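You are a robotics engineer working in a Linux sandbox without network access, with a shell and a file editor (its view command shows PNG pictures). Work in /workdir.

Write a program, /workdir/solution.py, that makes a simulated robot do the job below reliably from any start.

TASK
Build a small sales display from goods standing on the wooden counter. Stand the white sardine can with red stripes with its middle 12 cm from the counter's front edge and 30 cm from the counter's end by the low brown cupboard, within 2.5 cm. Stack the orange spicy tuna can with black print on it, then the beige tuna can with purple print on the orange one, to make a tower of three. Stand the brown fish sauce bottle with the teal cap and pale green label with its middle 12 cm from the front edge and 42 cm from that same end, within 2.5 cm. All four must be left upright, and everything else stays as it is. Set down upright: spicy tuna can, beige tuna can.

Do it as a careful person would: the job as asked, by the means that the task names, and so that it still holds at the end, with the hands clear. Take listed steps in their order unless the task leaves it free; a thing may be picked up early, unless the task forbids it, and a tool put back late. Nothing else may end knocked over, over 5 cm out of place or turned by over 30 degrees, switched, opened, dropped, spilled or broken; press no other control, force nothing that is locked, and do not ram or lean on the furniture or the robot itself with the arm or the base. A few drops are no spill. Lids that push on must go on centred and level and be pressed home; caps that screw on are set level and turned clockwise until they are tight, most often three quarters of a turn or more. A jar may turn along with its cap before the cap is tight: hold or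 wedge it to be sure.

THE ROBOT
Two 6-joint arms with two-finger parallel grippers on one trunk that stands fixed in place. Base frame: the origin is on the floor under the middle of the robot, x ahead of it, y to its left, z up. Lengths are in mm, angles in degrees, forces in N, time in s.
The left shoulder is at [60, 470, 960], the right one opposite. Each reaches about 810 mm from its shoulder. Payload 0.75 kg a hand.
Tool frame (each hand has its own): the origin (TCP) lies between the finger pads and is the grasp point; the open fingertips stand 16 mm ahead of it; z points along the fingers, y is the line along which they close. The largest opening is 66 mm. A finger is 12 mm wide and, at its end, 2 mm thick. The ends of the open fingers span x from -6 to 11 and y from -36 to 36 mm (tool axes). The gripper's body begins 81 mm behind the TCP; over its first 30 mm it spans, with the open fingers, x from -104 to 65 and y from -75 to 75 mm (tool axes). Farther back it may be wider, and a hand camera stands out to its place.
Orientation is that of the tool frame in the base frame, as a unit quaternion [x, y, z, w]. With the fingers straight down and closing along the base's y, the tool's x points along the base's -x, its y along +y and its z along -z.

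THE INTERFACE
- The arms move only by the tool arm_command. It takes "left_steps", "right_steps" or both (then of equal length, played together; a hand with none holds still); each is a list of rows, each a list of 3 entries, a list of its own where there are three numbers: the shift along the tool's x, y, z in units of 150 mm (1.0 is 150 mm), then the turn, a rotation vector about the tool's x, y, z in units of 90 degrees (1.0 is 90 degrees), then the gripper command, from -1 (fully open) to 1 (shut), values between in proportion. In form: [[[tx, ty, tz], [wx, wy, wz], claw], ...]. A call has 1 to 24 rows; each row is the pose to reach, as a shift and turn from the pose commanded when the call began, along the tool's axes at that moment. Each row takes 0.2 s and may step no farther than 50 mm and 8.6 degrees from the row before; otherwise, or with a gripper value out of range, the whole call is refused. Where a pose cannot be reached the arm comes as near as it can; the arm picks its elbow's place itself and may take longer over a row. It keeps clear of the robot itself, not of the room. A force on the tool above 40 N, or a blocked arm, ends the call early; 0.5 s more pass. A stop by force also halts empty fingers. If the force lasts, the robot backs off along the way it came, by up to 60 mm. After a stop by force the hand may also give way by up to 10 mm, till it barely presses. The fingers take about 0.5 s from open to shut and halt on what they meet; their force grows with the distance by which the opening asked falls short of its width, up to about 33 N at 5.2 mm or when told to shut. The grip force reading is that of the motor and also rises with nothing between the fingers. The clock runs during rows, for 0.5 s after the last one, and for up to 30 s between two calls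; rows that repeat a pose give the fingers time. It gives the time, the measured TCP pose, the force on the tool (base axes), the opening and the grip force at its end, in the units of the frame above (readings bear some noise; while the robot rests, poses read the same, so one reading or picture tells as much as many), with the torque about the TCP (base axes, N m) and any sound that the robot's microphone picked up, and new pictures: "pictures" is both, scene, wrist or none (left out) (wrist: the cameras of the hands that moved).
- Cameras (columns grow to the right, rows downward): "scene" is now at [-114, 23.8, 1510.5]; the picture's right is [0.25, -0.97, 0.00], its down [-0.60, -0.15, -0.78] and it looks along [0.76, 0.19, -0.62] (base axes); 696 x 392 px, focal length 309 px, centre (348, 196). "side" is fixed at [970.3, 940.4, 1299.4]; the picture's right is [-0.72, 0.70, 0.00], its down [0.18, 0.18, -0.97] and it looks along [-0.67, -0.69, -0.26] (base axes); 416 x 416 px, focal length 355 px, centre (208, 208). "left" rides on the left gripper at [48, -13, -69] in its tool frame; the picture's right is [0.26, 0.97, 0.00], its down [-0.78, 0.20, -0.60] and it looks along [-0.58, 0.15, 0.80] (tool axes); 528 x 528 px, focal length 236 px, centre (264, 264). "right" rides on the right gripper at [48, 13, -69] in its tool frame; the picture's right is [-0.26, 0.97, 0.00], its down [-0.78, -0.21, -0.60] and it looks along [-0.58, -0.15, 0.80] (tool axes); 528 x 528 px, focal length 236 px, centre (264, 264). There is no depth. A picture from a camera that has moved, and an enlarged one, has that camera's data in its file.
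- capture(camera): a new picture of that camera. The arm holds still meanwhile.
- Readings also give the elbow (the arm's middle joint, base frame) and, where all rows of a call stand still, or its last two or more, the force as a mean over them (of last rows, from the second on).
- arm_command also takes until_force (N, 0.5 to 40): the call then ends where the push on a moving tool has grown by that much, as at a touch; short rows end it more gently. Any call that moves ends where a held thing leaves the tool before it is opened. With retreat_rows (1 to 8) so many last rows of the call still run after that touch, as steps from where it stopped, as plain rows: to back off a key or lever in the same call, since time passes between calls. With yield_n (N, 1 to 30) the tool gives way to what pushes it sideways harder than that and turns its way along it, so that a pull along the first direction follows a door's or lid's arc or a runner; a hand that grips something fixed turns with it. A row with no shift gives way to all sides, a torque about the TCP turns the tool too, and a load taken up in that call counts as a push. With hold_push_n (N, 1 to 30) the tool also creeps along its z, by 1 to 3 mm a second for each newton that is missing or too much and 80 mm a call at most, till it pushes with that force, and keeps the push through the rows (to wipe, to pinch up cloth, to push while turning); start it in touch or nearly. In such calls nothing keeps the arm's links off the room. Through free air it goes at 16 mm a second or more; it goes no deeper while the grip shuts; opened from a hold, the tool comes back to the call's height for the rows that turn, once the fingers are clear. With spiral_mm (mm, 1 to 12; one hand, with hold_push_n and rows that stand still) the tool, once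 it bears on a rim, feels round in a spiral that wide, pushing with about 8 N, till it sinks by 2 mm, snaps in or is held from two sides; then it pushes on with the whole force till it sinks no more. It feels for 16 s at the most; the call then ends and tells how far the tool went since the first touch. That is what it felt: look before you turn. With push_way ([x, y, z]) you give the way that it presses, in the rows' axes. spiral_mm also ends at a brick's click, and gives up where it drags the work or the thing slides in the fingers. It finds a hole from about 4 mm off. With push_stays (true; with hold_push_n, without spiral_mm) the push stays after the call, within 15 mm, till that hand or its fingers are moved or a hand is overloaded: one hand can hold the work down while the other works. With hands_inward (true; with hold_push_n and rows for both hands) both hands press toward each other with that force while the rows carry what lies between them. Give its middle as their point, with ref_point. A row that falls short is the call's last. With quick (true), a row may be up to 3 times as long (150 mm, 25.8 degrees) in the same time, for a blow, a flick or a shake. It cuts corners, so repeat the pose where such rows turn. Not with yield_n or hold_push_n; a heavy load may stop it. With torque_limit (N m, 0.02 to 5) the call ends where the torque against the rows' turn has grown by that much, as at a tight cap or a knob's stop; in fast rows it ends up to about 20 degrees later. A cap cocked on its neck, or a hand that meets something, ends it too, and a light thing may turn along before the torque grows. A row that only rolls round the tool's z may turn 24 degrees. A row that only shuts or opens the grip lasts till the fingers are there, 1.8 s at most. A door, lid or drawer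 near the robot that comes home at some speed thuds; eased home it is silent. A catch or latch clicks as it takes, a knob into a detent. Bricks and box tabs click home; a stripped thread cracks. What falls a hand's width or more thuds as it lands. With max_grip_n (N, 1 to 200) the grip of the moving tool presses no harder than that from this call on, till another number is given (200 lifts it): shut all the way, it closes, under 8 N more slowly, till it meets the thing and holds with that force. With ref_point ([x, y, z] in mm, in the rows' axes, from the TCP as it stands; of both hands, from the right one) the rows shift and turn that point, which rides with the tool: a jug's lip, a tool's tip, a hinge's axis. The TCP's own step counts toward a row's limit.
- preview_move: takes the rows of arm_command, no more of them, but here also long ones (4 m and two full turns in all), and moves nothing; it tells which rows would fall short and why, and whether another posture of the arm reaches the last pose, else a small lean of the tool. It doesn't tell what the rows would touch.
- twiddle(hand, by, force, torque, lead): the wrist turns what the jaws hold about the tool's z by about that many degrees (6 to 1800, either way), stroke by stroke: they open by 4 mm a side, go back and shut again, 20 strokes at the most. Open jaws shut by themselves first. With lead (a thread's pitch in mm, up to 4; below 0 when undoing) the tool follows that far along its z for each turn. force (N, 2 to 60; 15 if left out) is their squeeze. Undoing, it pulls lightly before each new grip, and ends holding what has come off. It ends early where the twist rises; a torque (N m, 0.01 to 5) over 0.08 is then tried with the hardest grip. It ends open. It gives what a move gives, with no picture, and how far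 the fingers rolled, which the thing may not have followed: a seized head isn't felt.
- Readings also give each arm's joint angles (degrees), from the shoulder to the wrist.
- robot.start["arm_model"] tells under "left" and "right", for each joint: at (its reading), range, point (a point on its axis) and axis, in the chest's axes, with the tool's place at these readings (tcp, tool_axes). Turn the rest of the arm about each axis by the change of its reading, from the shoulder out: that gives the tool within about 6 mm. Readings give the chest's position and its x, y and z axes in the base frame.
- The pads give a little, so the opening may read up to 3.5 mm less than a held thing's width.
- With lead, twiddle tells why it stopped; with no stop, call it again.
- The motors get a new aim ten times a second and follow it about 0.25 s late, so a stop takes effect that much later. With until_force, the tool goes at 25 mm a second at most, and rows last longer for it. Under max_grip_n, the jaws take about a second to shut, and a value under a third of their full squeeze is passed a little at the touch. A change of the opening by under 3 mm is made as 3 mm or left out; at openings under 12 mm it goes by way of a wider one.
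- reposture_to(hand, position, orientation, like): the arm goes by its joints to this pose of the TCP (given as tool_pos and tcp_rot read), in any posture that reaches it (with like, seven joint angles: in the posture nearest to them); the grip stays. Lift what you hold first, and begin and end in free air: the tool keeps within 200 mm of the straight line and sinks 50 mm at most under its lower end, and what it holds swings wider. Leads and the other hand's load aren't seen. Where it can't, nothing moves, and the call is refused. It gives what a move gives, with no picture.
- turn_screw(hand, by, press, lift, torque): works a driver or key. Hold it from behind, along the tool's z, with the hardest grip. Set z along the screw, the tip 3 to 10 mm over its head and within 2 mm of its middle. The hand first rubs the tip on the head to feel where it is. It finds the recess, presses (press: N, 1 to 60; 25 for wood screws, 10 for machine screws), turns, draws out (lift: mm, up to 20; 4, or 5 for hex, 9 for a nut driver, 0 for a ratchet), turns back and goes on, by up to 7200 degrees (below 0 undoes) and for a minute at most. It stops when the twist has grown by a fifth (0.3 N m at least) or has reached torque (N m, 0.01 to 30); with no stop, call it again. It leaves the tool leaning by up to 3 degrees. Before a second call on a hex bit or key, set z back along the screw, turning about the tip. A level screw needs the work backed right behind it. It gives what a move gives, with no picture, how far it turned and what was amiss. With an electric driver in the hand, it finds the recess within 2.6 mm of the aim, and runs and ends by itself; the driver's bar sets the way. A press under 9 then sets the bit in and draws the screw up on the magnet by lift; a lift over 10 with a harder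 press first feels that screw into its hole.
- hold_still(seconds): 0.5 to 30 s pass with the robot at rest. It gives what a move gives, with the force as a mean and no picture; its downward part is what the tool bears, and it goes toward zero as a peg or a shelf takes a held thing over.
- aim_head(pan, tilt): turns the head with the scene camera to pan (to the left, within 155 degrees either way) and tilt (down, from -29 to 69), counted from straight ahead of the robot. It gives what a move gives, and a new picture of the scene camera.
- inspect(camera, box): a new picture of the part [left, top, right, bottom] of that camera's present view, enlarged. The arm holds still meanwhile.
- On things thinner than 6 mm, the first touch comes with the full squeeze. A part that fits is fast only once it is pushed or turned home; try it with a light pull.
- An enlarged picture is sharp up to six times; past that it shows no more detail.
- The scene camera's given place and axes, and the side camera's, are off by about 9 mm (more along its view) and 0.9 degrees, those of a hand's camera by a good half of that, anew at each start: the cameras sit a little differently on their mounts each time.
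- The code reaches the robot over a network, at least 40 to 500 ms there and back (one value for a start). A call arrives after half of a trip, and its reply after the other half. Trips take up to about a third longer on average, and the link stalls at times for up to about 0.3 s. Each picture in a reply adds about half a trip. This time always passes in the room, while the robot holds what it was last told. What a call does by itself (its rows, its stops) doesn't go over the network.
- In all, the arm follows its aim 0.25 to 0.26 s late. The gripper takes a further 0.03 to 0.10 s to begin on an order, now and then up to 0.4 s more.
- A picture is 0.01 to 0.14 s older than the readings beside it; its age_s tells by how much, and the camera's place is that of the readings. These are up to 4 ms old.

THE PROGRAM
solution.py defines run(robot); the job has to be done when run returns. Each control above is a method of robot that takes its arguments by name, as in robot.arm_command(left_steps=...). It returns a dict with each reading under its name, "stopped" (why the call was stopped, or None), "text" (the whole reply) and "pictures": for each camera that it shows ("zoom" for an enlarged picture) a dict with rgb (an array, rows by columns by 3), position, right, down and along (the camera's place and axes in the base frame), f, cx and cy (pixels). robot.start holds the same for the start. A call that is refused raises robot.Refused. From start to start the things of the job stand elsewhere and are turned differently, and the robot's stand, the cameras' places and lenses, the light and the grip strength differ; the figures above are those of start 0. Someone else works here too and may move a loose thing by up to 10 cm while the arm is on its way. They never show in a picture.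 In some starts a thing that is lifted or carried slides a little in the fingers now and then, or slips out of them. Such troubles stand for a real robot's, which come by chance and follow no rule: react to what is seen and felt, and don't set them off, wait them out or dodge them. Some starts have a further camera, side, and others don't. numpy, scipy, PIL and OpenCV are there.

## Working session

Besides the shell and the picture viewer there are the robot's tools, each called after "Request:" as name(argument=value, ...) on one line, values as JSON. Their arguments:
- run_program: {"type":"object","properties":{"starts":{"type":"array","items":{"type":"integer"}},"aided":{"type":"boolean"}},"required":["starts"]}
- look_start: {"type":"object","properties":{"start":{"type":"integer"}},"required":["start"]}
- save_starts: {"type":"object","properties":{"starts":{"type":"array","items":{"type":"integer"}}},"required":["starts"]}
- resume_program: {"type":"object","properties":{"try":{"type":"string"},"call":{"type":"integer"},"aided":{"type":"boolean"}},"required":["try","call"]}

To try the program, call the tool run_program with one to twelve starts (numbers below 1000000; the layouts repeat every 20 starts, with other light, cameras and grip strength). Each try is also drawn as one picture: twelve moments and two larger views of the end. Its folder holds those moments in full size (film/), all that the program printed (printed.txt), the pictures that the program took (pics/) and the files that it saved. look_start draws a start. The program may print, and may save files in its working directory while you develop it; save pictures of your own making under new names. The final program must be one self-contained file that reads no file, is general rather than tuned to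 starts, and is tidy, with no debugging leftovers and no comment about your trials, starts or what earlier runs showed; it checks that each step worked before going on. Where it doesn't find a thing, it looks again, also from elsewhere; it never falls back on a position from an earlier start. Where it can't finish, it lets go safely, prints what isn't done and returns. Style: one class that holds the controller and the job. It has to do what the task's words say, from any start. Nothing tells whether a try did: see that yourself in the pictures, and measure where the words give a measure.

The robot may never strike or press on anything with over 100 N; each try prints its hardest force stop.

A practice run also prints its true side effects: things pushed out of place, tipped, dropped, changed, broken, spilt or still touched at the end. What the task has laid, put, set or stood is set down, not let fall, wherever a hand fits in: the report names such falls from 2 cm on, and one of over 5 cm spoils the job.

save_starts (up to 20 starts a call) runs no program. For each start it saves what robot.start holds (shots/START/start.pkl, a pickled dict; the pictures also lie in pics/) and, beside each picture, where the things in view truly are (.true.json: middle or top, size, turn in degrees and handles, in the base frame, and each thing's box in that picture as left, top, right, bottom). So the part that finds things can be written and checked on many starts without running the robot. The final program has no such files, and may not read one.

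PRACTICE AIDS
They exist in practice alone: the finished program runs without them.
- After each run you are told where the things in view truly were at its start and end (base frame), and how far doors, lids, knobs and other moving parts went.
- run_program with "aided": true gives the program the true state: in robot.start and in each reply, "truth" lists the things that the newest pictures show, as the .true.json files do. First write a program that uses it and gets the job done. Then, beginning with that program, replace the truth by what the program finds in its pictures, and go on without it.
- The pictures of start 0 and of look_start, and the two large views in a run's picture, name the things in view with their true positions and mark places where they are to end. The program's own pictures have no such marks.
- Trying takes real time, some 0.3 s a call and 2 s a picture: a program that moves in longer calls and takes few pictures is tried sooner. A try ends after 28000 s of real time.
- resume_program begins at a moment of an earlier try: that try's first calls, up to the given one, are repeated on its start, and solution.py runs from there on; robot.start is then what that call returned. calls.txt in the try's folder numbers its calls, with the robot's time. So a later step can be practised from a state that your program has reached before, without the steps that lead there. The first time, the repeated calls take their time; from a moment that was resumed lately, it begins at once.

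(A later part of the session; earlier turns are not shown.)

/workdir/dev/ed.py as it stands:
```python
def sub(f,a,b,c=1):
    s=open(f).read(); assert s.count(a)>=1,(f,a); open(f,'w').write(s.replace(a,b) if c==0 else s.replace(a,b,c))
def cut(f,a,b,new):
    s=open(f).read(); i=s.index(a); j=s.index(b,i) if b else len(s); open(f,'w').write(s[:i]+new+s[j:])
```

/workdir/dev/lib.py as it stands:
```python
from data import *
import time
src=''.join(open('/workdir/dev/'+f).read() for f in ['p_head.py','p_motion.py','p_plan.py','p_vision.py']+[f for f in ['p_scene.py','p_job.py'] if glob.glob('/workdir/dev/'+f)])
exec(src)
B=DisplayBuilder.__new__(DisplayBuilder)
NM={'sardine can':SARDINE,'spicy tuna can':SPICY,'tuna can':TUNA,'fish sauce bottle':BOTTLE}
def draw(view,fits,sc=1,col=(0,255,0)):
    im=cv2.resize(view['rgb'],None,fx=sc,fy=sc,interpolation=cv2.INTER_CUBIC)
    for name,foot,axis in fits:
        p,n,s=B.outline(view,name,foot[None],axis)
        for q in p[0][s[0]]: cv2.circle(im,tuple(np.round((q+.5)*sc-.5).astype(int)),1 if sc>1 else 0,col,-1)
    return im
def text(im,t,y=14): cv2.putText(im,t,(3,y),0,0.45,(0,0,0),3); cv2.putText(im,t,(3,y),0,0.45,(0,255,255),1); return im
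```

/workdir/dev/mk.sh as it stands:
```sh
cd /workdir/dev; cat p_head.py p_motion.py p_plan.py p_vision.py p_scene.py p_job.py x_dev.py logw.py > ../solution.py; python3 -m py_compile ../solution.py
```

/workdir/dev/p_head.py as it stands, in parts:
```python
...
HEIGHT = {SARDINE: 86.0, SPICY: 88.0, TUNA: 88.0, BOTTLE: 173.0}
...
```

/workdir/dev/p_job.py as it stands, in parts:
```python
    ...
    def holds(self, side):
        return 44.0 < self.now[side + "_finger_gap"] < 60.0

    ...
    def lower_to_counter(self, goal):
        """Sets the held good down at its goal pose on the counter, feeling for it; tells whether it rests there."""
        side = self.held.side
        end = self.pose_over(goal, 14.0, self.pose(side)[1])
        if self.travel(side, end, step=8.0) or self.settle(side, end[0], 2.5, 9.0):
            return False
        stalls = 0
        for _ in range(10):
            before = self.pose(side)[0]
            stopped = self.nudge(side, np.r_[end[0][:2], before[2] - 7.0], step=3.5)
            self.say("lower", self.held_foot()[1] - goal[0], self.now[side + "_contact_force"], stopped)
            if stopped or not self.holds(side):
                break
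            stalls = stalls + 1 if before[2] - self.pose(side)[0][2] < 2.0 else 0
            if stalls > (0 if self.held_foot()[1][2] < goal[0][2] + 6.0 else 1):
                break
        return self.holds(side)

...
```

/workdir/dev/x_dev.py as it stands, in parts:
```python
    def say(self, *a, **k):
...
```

```bash
cd /workdir/dev && python3 - <<'E'
from ed import *
sub('p_job.py','            if stopped or not self.holds(side):\n                break\n            stalls','            if stopped or not self.holds(side) or self.now[side + "_contact_force"][2] > 18.0:\n                break\n            stalls')
E
sh mk.sh; time OMP_NUM_THREADS=1 timeout 560 python3 simplan2.py 20 80 | cut -c1-200
```

```text
20 sar l c8 | spi l c10 | bei r c23 | fis r c5 3s
21 sar r c13 | spi l c11 | fis r c39 ASIDE[ 75. 675.] | bei r c21 | fis r c6 13s
22 sar l c12 | spi l c12 | fis r c41 ASIDE[130. 730.] | bei r c21 | fis r c8 16s
23 sar r c10 | spi l c11 | bei r c16 | fis r c6 3s
24 sar l c17 | spi l c12 | fis r c40 ASIDE[130. 730.] | bei r c23 | fis r c6 13s
25 sar l c8 | spi l c12 | bei r c18 | fis r c6 3s
26 sar l c8 | spi l c10 | bei r c24 | fis r c5 3s
27 sar l c12 | spi l c10 | bei r c36 | fis r c4 15s
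28 sar l c22 | spi l c10 | bei r c21 | fis r c5 3s
29 sar l c10 | spi l c10 | fis r c36 ASIDE[185. 675.] | bei r c20 | fis r c5 13s
30 sar l c8 | spi l c12 | fis r c38 ASIDE[ 75. 730.] | bei r c21 | fis r c5 11s
31 sar l c4 | spi l c11 | bei r c20 | fis r c5 3s
32 sar l c5 | spi l c12 | fis r c41 ASIDE[130. 730.] | bei r c21 | fis r c8 16s
33 sar l c27 | spi l c10 | bei r c26 | fis r c5 3s
34 sar l c13 | spi l c11 | bei r c57 ASIDE[ 75. 400.] | bei l c23 | fis r c4 19s
35 spi l c16 ASIDE[ 75. 400.] | sar l c1 | spi r c9 | bei r c21 | fis r c5 11s
36 sar l c9 | spi l c11 | fis r c35 ASIDE[130. 675.] | bei r c19 | fis r c5 12s
37 sar l c6 | spi l c11 | bei r c27 | fis r c5 3s
38 sar l c15 | spi l c10 | bei r c24 | fis r c4 3s
39 sar l c10 | spi l c10 | bei r c21 | fis r c5 3s
40 bei r c20 ASIDE[185. 400.] | sar l c8 | spi l c10 | bei r c23 | fis r c5 6s
41 sar r c11 | spi l c10 | bei r c24 | fis r c5 3s
42 sar l c13 | spi l c10 | bei r c30 | fis r c6 3s
43 sar r c10 | spi r c10 | bei r c20 | fis r c4 2s
44 sar l c27 | spi l c10 | fis r c43 ASIDE[130. 730.] | bei r c27 | fis r c5 12s
45 sar l c8 | spi l c10 | bei r c25 | fis r c6 2s
46 sar l c7 | spi l c12 | bei r c17 | fis r c7 4s
47 sar l c12 | spi l c12 | bei r c31 | fis r c4 4s
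48 sar l c26 | spi l c10 | bei r c21 | fis r c5 4s
49 sar l c20 | spi l c11 | fis r c36 ASIDE[185. 675.] | bei r c20 | fis r c5 13s
50 sar l c8 | spi l c11 | bei r c26 | fis r c5 3s
51 sar l c17 | spi l c11 | bei r c19 | fis r c6 3s
52 sar l c4 | spi l c12 | fis r c39 ASIDE[185. 730.] | bei r c23 | fis r c5 11s
53 sar l c27 | spi l c10 | bei r c26 | fis r c5 3s
54 spi l c19 ASIDE[130. 400.] | sar l c1 | spi r c20 | bei r c57 ASIDE[ 75. 400.] | bei l c23 | fis r c4 35s
55 spi r c14 ASIDE[ 75. 400.] | sar l c1 | spi r c9 | bei r c19 | fis r c5 8s
56 sar l c1 | spi l c11 | fis r c36 ASIDE[130. 675.] | bei r c19 | fis r c5 10s
57 sar l c7 | spi l c9 | bei r c27 | fis r c5 3s
58 sar l c18 | spi l c12 | bei r c22 | fis r c5 3s
59 sar l c11 | spi l c10 | bei r c19 | fis r c5 3s
60 sar l c14 | spi l c10 | bei r c21 | fis r c5 4s
61 sar r c8 | spi l c10 | bei r c21 | fis r c6 3s
62 sar l c15 | spi l c12 | fis r c39 ASIDE[185. 730.] | bei r c21 | fis r c6 16s
63 sar l c4 | spi l c14 | bei r c15 | fis r c4 2s
64 sar l c14 | spi l c11 | fis r c43 ASIDE[130. 730.] | bei r c27 | fis r c5 8s
65 sar l c8 | spi l c10 | bei r c20 | fis r c6 3s
66 sar l c7 | spi l c11 | bei r c31 | fis r c6 2s
67 sar l c12 | spi l c11 | bei r c31 | fis r c4 3s
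68 sar l c15 | spi l c10 | bei r c21 | fis r c5 3s
69 sar l c11 | spi l c10 | bei r c42 | fis r c4 16s
70 sar l c6 | spi l c11 | bei r c39 | fis r c6 10s
71 sar l c4 | spi r c12 | fis r c38 ASIDE[185. 675.] | bei r c17 | fis r c5 13s
72 spi l c18 ASIDE[ 75. 400.] | sar l c2 | spi r c10 | fis r c38 ASIDE[185. 730.] | bei r c20 | fis r c7 20s
73 sar l c26 | spi l c10 | bei r c31 | fis r c5 2s
74 spi l c14 ASIDE[130. 400.] | sar l c1 | spi r c18 | bei r c41 | fis r c4 15s
75 spi l c16 ASIDE[ 75. 400.] | sar l c1 | spi r c9 | bei r c21 | fis r c5 11s
76 spi l c20 ASIDE[ 75. 400.] | sar l c1 | spi r c14 | fis r c37 ASIDE[185. 675.] | bei r c18 | fis r c7 16s
77 spi l c20 ASIDE[ 75. 400.] | sar l c1 | spi r c9 | bei r c26 | fis r c5 8s
78 sar l c1 | spi l c13 | bei r c22 | fis r c5 2s
79 sar l c19 | spi l c10 | bei r c23 | fis r c5 4s
real	3m52.629s
user	7m36.550s
sys	0m0.343s
```

```bash
cd /workdir/dev && cat > x_hide.py <<'E'
    _hc = has_colour
    _tk = take
    def has_colour(self, view, name, foot, axis):
        if not hasattr(self, "hide"):
            self.hide = list(HEIGHT)[int(abs(self.robot.start["pictures"]["scene"]["position"][0] * 10)) % 4]
            self.say("hiding", self.hide)
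        return self._hc(view, name, foot, axis) and not (view["camera"] == "scene" and name == self.hide)
    def take(self, plan):
        r = self._tk(plan)
        if r and plan.name == self.hide: self.hide = None
        return r
E
cat p_head.py p_motion.py p_plan.py p_vision.py p_scene.py p_job.py x_hide.py x_dev.py logw.py > ../solution.py; python3 -m py_compile ../solution.py
```

```text
(no output)
```

Request:
run_program(starts=[1,4,9,14], aided=true)

```text
start 1: the program ran to its end; ended at 703 s after 286 calls; force stops 0; side effects: none; picture: runs/013_start1/film.png
truly, at the start (base frame, mm): sardine can middle [485.0, 122.0, 888.0], turned 88.0 degrees; counter front top [455.0, -319.0, 845.0], turned -90.0 degrees; spicy tuna can middle [376.0, 153.0, 889.0], turned 99.0 degrees; tuna can middle [505.0, -152.0, 889.0], turned 170.0 degrees; fish sauce bottle middle [405.0, -221.0, 930.0], turned -128.0 degrees; fish sauce cap middle [405.0, -221.0, 1011.0], turned -128.0 degrees; refill bottle cap middle [650.0, -225.0, 1033.0], turned -90.0 degrees; credit slip pad middle [655.0, 120.0, 849.0], turned -93.0 degrees; coin middle [625.0, -10.0, 846.0], turned -90.0 degrees; empty refill bottle middle [650.0, -225.0, 942.0], turned -90.0 degrees
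truly, at the end (base frame, mm): sardine can middle [441.0, 53.0, 888.0], turned 79.0 degrees; counter front top [455.0, -319.0, 845.0], turned -90.0 degrees; spicy tuna can middle [439.0, 53.0, 975.0], turned 100.0 degrees; tuna can middle [440.0, 54.0, 1063.0], turned -175.0 degrees; fish sauce bottle middle [442.0, -66.0, 930.0], turned -116.0 degrees; refill bottle cap middle [650.0, -225.0, 1033.0], turned -90.0 degrees; fish sauce cap middle [442.0, -66.0, 1011.0], turned -116.0 degrees; empty refill bottle middle [650.0, -225.0, 942.0], turned -90.0 degrees
truly, parts that move: kitchen scale tare button slides from 0 (shut) to 2 (open) mm: -0 at the start, -0 to -0 on the way, -0 at the end; top counter drawer slides from 0 (shut) to 475 (open) mm: 0 at the start, 0 to 0 on the way, 0 at the end; second counter drawer slides from 0 (shut) to 475 (open) mm: 0 at the start, 0 to 0 on the way, 0 at the end; left counter cupboard door turns from 0 (shut) to 108 (open) degrees: 0 at the start, 0 to 0 on the way, 0 at the end

start 4: the program ran to its end; ended at 582 s after 244 calls; force stops 0; side effects: none; picture: runs/013_start4/film.png
truly, at the start (base frame, mm): sardine can middle [527.0, 214.0, 888.0], turned 108.0 degrees; counter front top [455.0, -269.0, 845.0], turned -90.0 degrees; spicy tuna can middle [420.0, 235.0, 889.0], turned -16.0 degrees; tuna can middle [505.0, -168.0, 889.0], turned 157.0 degrees; fish sauce bottle middle [407.0, -207.0, 930.0], turned 79.0 degrees; fish sauce cap middle [407.0, -207.0, 1011.0], turned 79.0 degrees; refill bottle cap middle [650.0, -175.0, 1033.0], turned -90.0 degrees; coin middle [625.0, 40.0, 846.0], turned -90.0 degrees; credit slip pad middle [655.0, 170.0, 849.0], turned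 -93.0 degrees; empty refill bottle middle [650.0, -175.0, 942.0], turned -90.0 degrees; credit slip middle [650.0, -78.0, 846.0], its own corners [[585.0, -114.0, 845.0], [712.0, -118.0, 845.0], [715.0, -42.0, 845.0], [588.0, -38.0, 845.0]], 100% lying open
truly, at the end (base frame, mm): sardine can middle [450.0, 102.0, 888.0], turned 76.0 degrees; counter front top [455.0, -269.0, 845.0], turned -90.0 degrees; spicy tuna can middle [450.0, 103.0, 975.0], turned -27.0 degrees; tuna can middle [449.0, 102.0, 1063.0], turned -165.0 degrees; fish sauce bottle middle [445.0, -13.0, 930.0], turned 96.0 degrees; refill bottle cap middle [650.0, -175.0, 1033.0], turned -90.0 degrees; fish sauce cap middle [445.0, -13.0, 1011.0], turned 96.0 degrees; empty refill bottle middle [650.0, -175.0, 942.0], turned -90.0 degrees
truly, parts that move: kitchen scale tare button slides from 0 (shut) to 2 (open) mm: -0 at the start, -0 to -0 on the way, -0 at the end; top counter drawer slides from 0 (shut) to 475 (open) mm: 0 at the start, 0 to 0 on the way, 0 at the end; ink pad lid turns from 0 (shut) to 180 (open) degrees: 180 at the start, 180 to 180 on the way, 180 at the end; second counter drawer slides from 0 (shut) to 475 (open) mm: 0 at the start, 0 to 0 on the way, 0 at the end

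start 9: the program ran to its end; ended at 366 s after 223 calls; force stops 0; side effects: none; picture: runs/013_start9/film.png
truly, at the start (base frame, mm): sardine can middle [520.0, 165.0, 888.0], turned -114.0 degrees; counter front top [455.0, -319.0, 845.0], turned -90.0 degrees; spicy tuna can middle [405.0, 188.0, 889.0], turned -2.0 degrees; tuna can middle [510.0, -185.0, 889.0], turned 79.0 degrees; fish sauce bottle middle [413.0, -205.0, 930.0], turned -79.0 degrees; fish sauce cap middle [413.0, -205.0, 1011.0], turned -79.0 degrees; refill bottle cap middle [650.0, -225.0, 1033.0], turned -90.0 degrees; empty refill bottle middle [650.0, -225.0, 942.0], turned -90.0 degrees; credit slip pad middle [655.0, 120.0, 849.0], turned -93.0 degrees; coin middle [625.0, -10.0, 846.0], turned -90.0 degrees
truly, at the end (base frame, mm): sardine can middle [450.0, 49.0, 888.0], turned -132.0 degrees; counter front top [455.0, -319.0, 845.0], turned -90.0 degrees; spicy tuna can middle [451.0, 50.0, 975.0], turned -15.0 degrees; tuna can middle [450.0, 47.0, 1063.0], turned 126.0 degrees; fish sauce bottle middle [449.0, -73.0, 930.0], turned -68.0 degrees; refill bottle cap middle [650.0, -225.0, 1033.0], turned -90.0 degrees; fish sauce cap middle [449.0, -73.0, 1011.0], turned -68.0 degrees; empty refill bottle middle [650.0, -225.0, 942.0], turned -90.0 degrees
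truly, parts that move: top counter drawer slides from 0 (shut) to 475 (open) mm: 0 at the start, 0 to 0 on the way, 0 at the end; ink pad lid turns from 0 (shut) to 180 (open) degrees: 180 at the start, 180 to 180 on the way, 180 at the end; second counter drawer slides from 0 (shut) to 475 (open) mm: 0 at the start, 0 to 0 on the way, 0 at the end; kitchen scale tare button slides from 0 (shut) to 2 (open) mm: -0 at the start, -0 to -0 on the way, -0 at the end

start 14: the program ran to its end; ended at 499 s after 234 calls; force stops 0; side effects: none; picture: runs/013_start14/film.png
truly, at the start (base frame, mm): sardine can middle [529.0, 227.0, 888.0], turned -140.0 degrees; counter front top [505.0, -269.0, 845.0], turned -90.0 degrees; spicy tuna can middle [416.0, 215.0, 889.0], turned -80.0 degrees; tuna can middle [553.0, -219.0, 889.0], turned -6.0 degrees; fish sauce bottle middle [468.0, -164.0, 930.0], turned -139.0 degrees; fish sauce cap middle [468.0, -164.0, 1011.0], turned -139.0 degrees; refill bottle cap middle [700.0, -175.0, 1033.0], turned -90.0 degrees
truly, at the end (base frame, mm): sardine can middle [500.0, 102.0, 888.0], turned -125.0 degrees; counter front top [505.0, -269.0, 845.0], turned -90.0 degrees; spicy tuna can middle [500.0, 102.0, 975.0], turned -86.0 degrees; tuna can middle [499.0, 99.0, 1063.0], turned -64.0 degrees; fish sauce bottle middle [497.0, -18.0, 930.0], turned -130.0 degrees; refill bottle cap middle [700.0, -175.0, 1033.0], turned -90.0 degrees; fish sauce cap middle [497.0, -18.0, 1011.0], turned -130.0 degrees
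truly, parts that move: top counter drawer slides from 0 (shut) to 475 (open) mm: 0 at the start, 0 to 0 on the way, 0 at the end; ink pad lid turns from 0 (shut) to 180 (open) degrees: 180 at the start, 180 to 180 on the way, 180 at the end; second counter drawer slides from 0 (shut) to 475 (open) mm: 0 at the start, 0 to 0 on the way, 0 at the end
```

```bash
cd /workdir/dev && python3 summ.py 013 | cut -c1-900; grep -h "hiding" ../runs/013_*/out.txt; grep -n "by hand\|head\|go \|state\|transfer" ../runs/013_start9/out.txt | cut -c1-190 | head -50
```

```text
1 #17 by hand left [np.float64(0.8), np.float64(0.69), np.float64(0.12)] #20 by hand right [np.float64(0.72), np.float64(0.34), np.float64(0.64)] #23 by hand right [np.float64(0.0), np.float64(0.0), np.float64(0.56)] #26 by hand left [np.float64(0.61), np.float64(0.7), np.float64(0.54)] |#28 sar-r look(0.23,j23) #43 by hand left [np.float64(0.83), np.float64(0.09), np.float64(0.69)] #46 by hand right [np.float64(0.74), np.float64(0.64), np.float64(0.51)] #50 by hand right [np.float64(0.0), np.float64(0.58), np.float64(0.24)] #53 by hand left [np.float64(0.59), np.float64(0.56), np.float64(0.66)] |#55 sar-r #88 by hand left [np.float64(0.79), np.float64(0.64), np.float64(0.07)] #91 by hand right [np.float64(0.71), np.float64(0.54), np.float64(0.65)] #95 by hand right [np.float64(0.0), np.float64(0.03), np.float64(0.64)] #98 by hand left [np.float64(0.53), np.float64(0.68), np.float64(0.56
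4 #17 by hand left [np.float64(0.67), np.float64(0.08), np.float64(0.67)] #20 by hand right [np.float64(0.34), np.float64(0.65), np.float64(0.0)] #23 by hand right [np.float64(0.0), np.float64(0.53), np.float64(0.0)] #26 by hand left [np.float64(0.52), np.float64(0.55), np.float64(0.73)] |#28 sar-l look(0.2,j25) #42 by hand left [np.float64(0.64), np.float64(0.1), np.float64(0.69)] #45 by hand right [np.float64(0.34), np.float64(0.63), np.float64(0.12)] #48 by hand right [np.float64(0.0), np.float64(0.52), np.float64(0.0)] #51 by hand left [np.float64(0.66), np.float64(0.56), np.float64(0.74)] |#53 sar-l #85 by hand left [np.float64(0.68), np.float64(0.6), np.float64(0.07)] #88 by hand right [np.float64(0.28), np.float64(0.33), np.float64(0.64)] #91 by hand right [np.float64(0.0), np.float64(0.0), np.float64(0.52)] #94 by hand left [np.float64(0.59), np.float64(0.64), np.float64(0.56)] |
9 #17 by hand left [np.float64(0.63), np.float64(0.32), np.float64(0.09)] |#19 sar-l #33 FAIL(53.1) |#46 sar-l look(0.22,j18) |#58 sar-l slide8 |#89 spi-l |#130 fis-r slide32 load0.59 #144 FAIL(51.5) |#156 bei-r |#193 fis-r
14 #17 by hand left [np.float64(0.64), np.float64(0.22), np.float64(0.57)] #26 by hand right [np.float64(0.64), np.float64(0.54), np.float64(0.05)] |#28 sar-l #65 by hand left [np.float64(0.55), np.float64(0.19), np.float64(0.57)] #74 by hand right [np.float64(0.67), np.float64(0.57), np.float64(0.38)] |#76 spi-l #118 by hand left [np.float64(0.56), np.float64(0.21), np.float64(0.48)] #127 by hand right [np.float64(0.07), np.float64(0.58), np.float64(0.2)] |#129 bei-r |#164 bei-l |#207 fis-r
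18 #8 hiding fish sauce bottle
19 #8 hiding beige tuna can
17 #8 hiding fish sauce bottle
17 #8 hiding sardine can
4:17 #9 head fish sauce bottle 0.72 [ 415.6 -205.3  835. ] [-0. -0.  1.] True [-62.  30.]
5:17 #10 head spicy tuna can 0.73 [416.2 188.5 828.7] [-0. -0.  1.] True [ 34.8 -24.1]
6:17 #11 head beige tuna can 0.75 [ 512.7 -186.   835.1] [-0.  0.  1.] True [11.2 -8.4]
8:17 #12 head spicy tuna can 0.76 [416.1 188.4 838.9] [-0. -0.  1.] True [ 34.6 -23.8]
9:17 #13 head fish sauce bottle 0.73 [ 414.7 -205.   846.4] [-0.  0.  1.] True [-64.1  30. ]
10:17 #14 head beige tuna can 0.76 [ 512.1 -185.8  845.7] [-0.  0.  1.] True [10.9 -8.5]
11:34 #16 go left 196 None
12:34 #17 by hand left [np.float64(0.63), np.float64(0.32), np.float64(0.09)] [[13.0, 17.0, 7.0]]
13:34 #18 head sardine can 0.5 [535.5 166.  833.3] [0. 0. 1.] True [-4.8 10.1]
14:40 #19 go left 194 None
15:40 #19 state spicy [ 75.  161.3   0. ] fish  [ 83.5 553.1   0. ] beige [180.2 532.9   0. ] sardi [194.5 178.1   0. ]
16:40 #19 transfer sardine can left 7.1 pitch 62 swing -15 0 to [120.4 300.2   0. ] [0. 0. 1.]
17:44 #20 go left 234 None
29:78 #42 go left 293 None
30:78 #43 head spicy tuna can 0.74 [416.  188.5 839. ] [-0. -0.  1.] True [ 33.3 -23.4]
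31:78 #44 head fish sauce bottle 0.73 [ 414.9 -205.1  846. ] [-0.  0.  1.] True [-64.2  30.4]
32:78 #45 head beige tuna can 0.76 [ 512.7 -186.   845. ] [-0.  0.  1.] True [ 9.9 -8.2]
33:78 #46 head sardine can 0.71 [535.9 163.1 837.8] [ 0. -0.  1.] True [-6.7 13.3]
34:78 #46 state spicy [ 75.1 161.3   0. ] fish  [ 83.4 553.    0. ] beige [180.1 532.8   0. ] sardi [193.  185.6   0. ]
35:78 #46 transfer sardine can left 13.1 pitch 70 swing -45 0 to [120.4 300.2   0. ] [0. 0. 1.]
36:85 #47 go left 259 None
39:94 #52 go left 319 None
40:94 #53 head spicy tuna can 0.74 [416.  188.5 838.9] [-0. -0.  1.] True [ 33.4 -23.3]
41:94 #54 head fish sauce bottle 0.74 [ 415.1 -205.2  845.8] [-0.  0.  1.] True [-64.6  29.9]
42:94 #55 head beige tuna can 0.76 [ 512.8 -186.   845. ] [-0.  0.  1.] True [ 9.7 -8.5]
43:94 #56 head sardine can 0.21 [544.  152.5 858.8] [ 0. -0.  1.] True [ 1.3 -3. ]
44:94 #58 head sardine can 0.73 [563.4 213.2 837.2] [0. 0. 1.] True [-7.7 15. ]
45:94 #58 state spicy [ 75.1 161.3   0. ] fish  [ 83.4 553.1   0. ] beige [180.  532.8   0. ] sardi [219. 136.   0.]
46:94 #58 transfer sardine can left 5.0 pitch 50 swing 0 15 to [120.4 300.2   0. ] [0. 0. 1.]
47:102 #59 go left 225 None
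63:143 #85 go left 368 None
64:143 #86 head spicy tuna can 0.74 [415.9 188.4 839.1] [-0. -0.  1.] True [ 32.6 -23.2]
65:143 #87 head fish sauce bottle 0.73 [ 414.9 -205.1  846. ] [-0.  0.  1.] True [-64.5  31.7]
66:143 #88 head sardine can 0.74 [460.4  48.6 838.2] [ 0. -0.  1.] True [-6.1 11.8]
67:143 #89 head beige tuna can 0.75 [ 512.8 -186.   845. ] [-0.  0.  1.] True [ 8.8 -6.9]
68:143 #89 state spicy [ 75.1 161.3   0. ] fish  [ 83.4 553.1   0. ] sardi [119.8 299.5   0. ] beige [180.1 532.8   0. ]
69:143 #89 transfer spicy tuna can left 10.3 pitch 55 swing 0 0 to [119.8 299.5  86. ] [0. 0. 1.]
70:151 #90 go right 399 None
72:155 #92 go left 211 None
90:203 #125 go left 315 None
91:208 #126 go right 398 None
92:208 #127 head spicy tuna can 0.68 [455.9  48.7 929.2] [-0. -0.  1.] True [ 31.  -21.6]
93:208 #128 head fish sauce bottle 0.74 [ 414.8 -205.1  846.2] [-0.  0.  1.] True [-65.8  31.8]
94:208 #129 head sardine can 0.76 [454.8  47.6 845.5] [-0. -0.  1.] True [-5.1 11. ]
95:208 #130 head beige tuna can 0.75 [ 512.4 -185.9  845.4] [-0.  0.  1.] True [ 8.8 -6.1]
96:208 #130 state spicy [118.2 299.3  87. ] fish  [ 83.4 553.1   0. ] sardi [120.4 299.8   0. ] beige [180.1 532.8   0. ]
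98:208 #130 transfer fish sauce bottle right 38.1 pitch 30 swing 15 15 to [185.9 675.3   0. ] [0. 0. 1.]
99:222 #131 go right 209 None
112:258 #152 go right 224 None
113:258 #153 head spicy tuna can 0.68 [460.9  49.  923.8] [ 0. -0.  1.] True [ 31.6 -20.4]
```

```bash
cd /workdir/dev && sed -n '17,29p;99,112p' ../runs/013_start9/out.txt | cut -c1-200; grep -h "carry" ../runs/013_*/out.txt | cut -c1-200 | head -40; python3 show.py 013_start9 'grip|load' /tmp/a.png 4 0.7 136 150
```

```text
44 #20 go left 234 None
44 #21 look left sardine can 150.0 0.63 miss [ 10.2 -19.8 170.4] lean [ 2.2  2.7 -0.1] jump [-12.8 -13.6   5.1]
47 #23 look left sardine can 75.0 0.63 miss [ 2.7  6.3 74. ] lean [ 3.1  1.6 -0.1] jump [ 3.5  5.1 -4.1]
52 #27 look left sardine can 36.0 0.56 miss [ 0.4  2.5 34.9] lean [ 2.5  2.1 -0.1] jump [ 2.2  1.9 -2.9]
54 #29 look left sardine can 0.0 0.68 miss [ 1.1 -0.5 -3.6] lean [ 2.2  2.2 -0.1] jump [-1.7  1.6  4.4]
57 #31 grip 53.1 29.0 0.57 [27.3  0.9 44.7] [-26.9  -0.2 -50.6]
60 #33 load 1.22 grip 76.9 swing [ 0.3  0.  -0.2] 53.1
60 #33 done False 53.1
64 #35 lower [ 1.3 -0.1  9.7] [-14.0, 8.4, -2.2] None
66 #36 lower [-0.7 -0.8  5.3] [-0.9, 0.5, 1.9] None
67 #37 lower [-1.3  0.6  1.4] [-11.8, 6.8, 0.5] None
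69 #38 lower [-0.5  0.   1.1] [1.2, 0.2, 10.8] None
78 #42 go left 293 None
222 #131 go right 209 None
222 #132 look right fish sauce bottle 150.0 0.56 miss [ 11.4  -2.7 168.5] lean [-1.8  2.  -0.1] jump [ 9.7 -0.5  8.5]
226 #134 look right fish sauce bottle 75.0 0.64 miss [ 4.9 -2.  69.5] lean [-2.5  1.4 -0.1] jump [-2.9 -4.9 -3.9]
228 #136 look right fish sauce bottle 36.0 0.61 miss [-2.2  1.3 34.8] lean [-2.5  1.3 -0.1] jump [-0.7  0.3 -0.8]
230 #138 look right fish sauce bottle 0.0 0.6 miss [ 1.1 -0.1 -0.4] lean [-3.4  0.3 -0.1] jump [ 1.1  1.7 -1.4]
233 #140 grip 51.5 29.9 0.64 [61.6 -0.8 36.3] [-48.7   0.2 -30.1]
236 #142 load 1.55 grip 70.9 swing [0. 0. 0.] 51.5
236 #142 carry (182, [[519.0, -328.0, 943.0], [519.0, -328.0, 943.0]])
240 #144 load 0.59 grip 102.9 swing [  5.1 -10.9  -5.4] 51.5
240 #144 done False 51.5
247 #146 lower [-1.6  0.7  3.6] [1.1, -2.3, 1.8] None
248 #147 lower [-2.9 -1.7 -1.4] [-3.4, 0.9, 2.1] None
250 #148 lower [-0.1 -0.1 -1.4] [-11.3, -6.4, 5.1] None
258 #152 go right 224 None
224 #71 carry (92, [[448.0, 50.0, 914.0]])
353 #117 carry (1364, [[445.0, 146.0, 925.0], [445.0, 146.0, 1033.0], [445.0, 51.0, 1033.0]])
500 #169 carry (111, [[417.0, -221.0, 944.0], [423.0, -327.0, 944.0]])
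553 #201 carry (2473, [[445.0, -43.0, 927.0], [445.0, -43.0, 1124.0], [445.0, 52.0, 1124.0]])
612 #233 carry (2437, [[443.0, -36.0, 1083.0], [443.0, -36.0, 1083.0], [443.0, -36.0, 1121.0], [443.0, 54.0, 1121.0]])
671 #268 carry (275, [[421.0, -327.0, 946.0], [421.0, -327.0, 937.0], [452.0, -66.0, 937.0]])
90 #43 carry (135, [[531.0, 128.0, 930.0], [503.0, 99.0, 930.0]])
191 #90 carry (1427, [[437.0, 165.0, 931.0], [437.0, 165.0, 1039.0], [504.0, 97.0, 1039.0]])
316 #143 carry (2094, [[550.0, -217.0, 1038.0], [550.0, -122.0, 1038.0], [457.0, 5.0, 1038.0], [457.0, 5.0, 929.0]])
398 #182 carry (2456, [[456.0, 3.0, 1036.0], [456.0, 3.0, 1036.0], [456.0, 3.0, 1125.0], [502.0, 100.0, 1125.0]])
468 #219 carry (160, [[500.0, -14.0, 940.0]])
201 #67 carry (171, [[449.0, 102.0, 928.0]])
321 #112 carry (1469, [[448.0, 196.0, 927.0], [448.0, 196.0, 1035.0], [448.0, 101.0, 1035.0]])
459 #165 carry (170, [[505.0, -318.0, 941.0], [505.0, -318.0, 941.0]])
504 #195 carry (2656, [[383.0, 44.0, 930.0], [383.0, 44.0, 1123.0], [450.0, 111.0, 1123.0]])
556 #228 carry (393, [[449.0, -10.0, 943.0], [449.0, -10.0, 940.0]])
117 #72 carry (479, [[554.0, 68.0, 928.0], [454.0, 51.0, 929.0]])
121 #74 carry (102, [[454.0, 51.0, 937.0]])
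168 #103 carry (1434, [[454.0, 145.0, 929.0], [454.0, 145.0, 1037.0], [454.0, 50.0, 1037.0]])
236 #142 carry (182, [[519.0, -328.0, 943.0], [519.0, -328.0, 943.0]])
285 #172 carry (2599, [[512.0, -37.0, 927.0], [512.0, -37.0, 1124.0], [453.0, 50.0, 1124.0]])
340 #207 carry (264, [[454.0, -70.0, 944.0], [454.0, -70.0, 944.0]])
3
```

View /tmp/a.png

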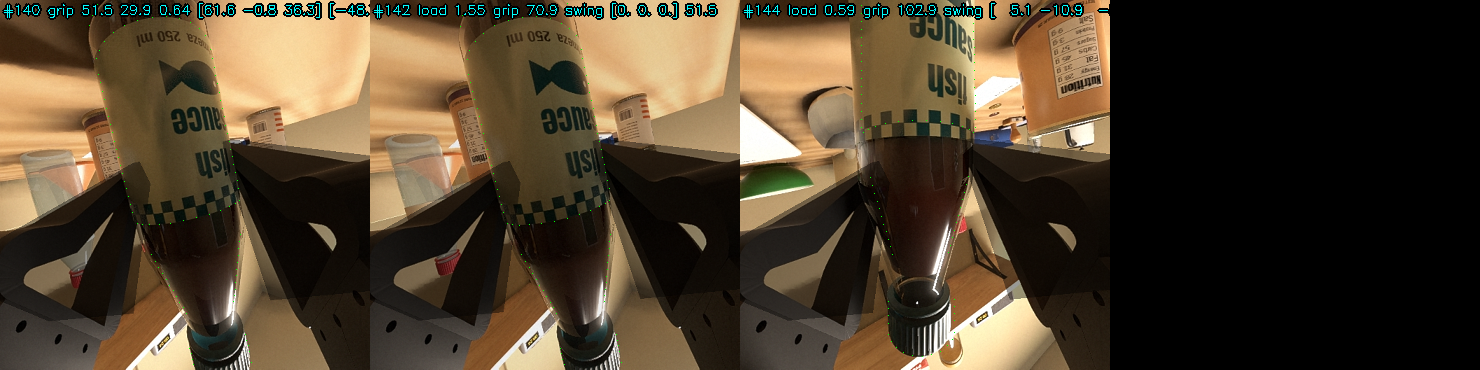

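```bash
cd /workdir/dev && sh mk.sh; mkdir -p old3; cp p_*.py old3/
```

```text
(no output)
```

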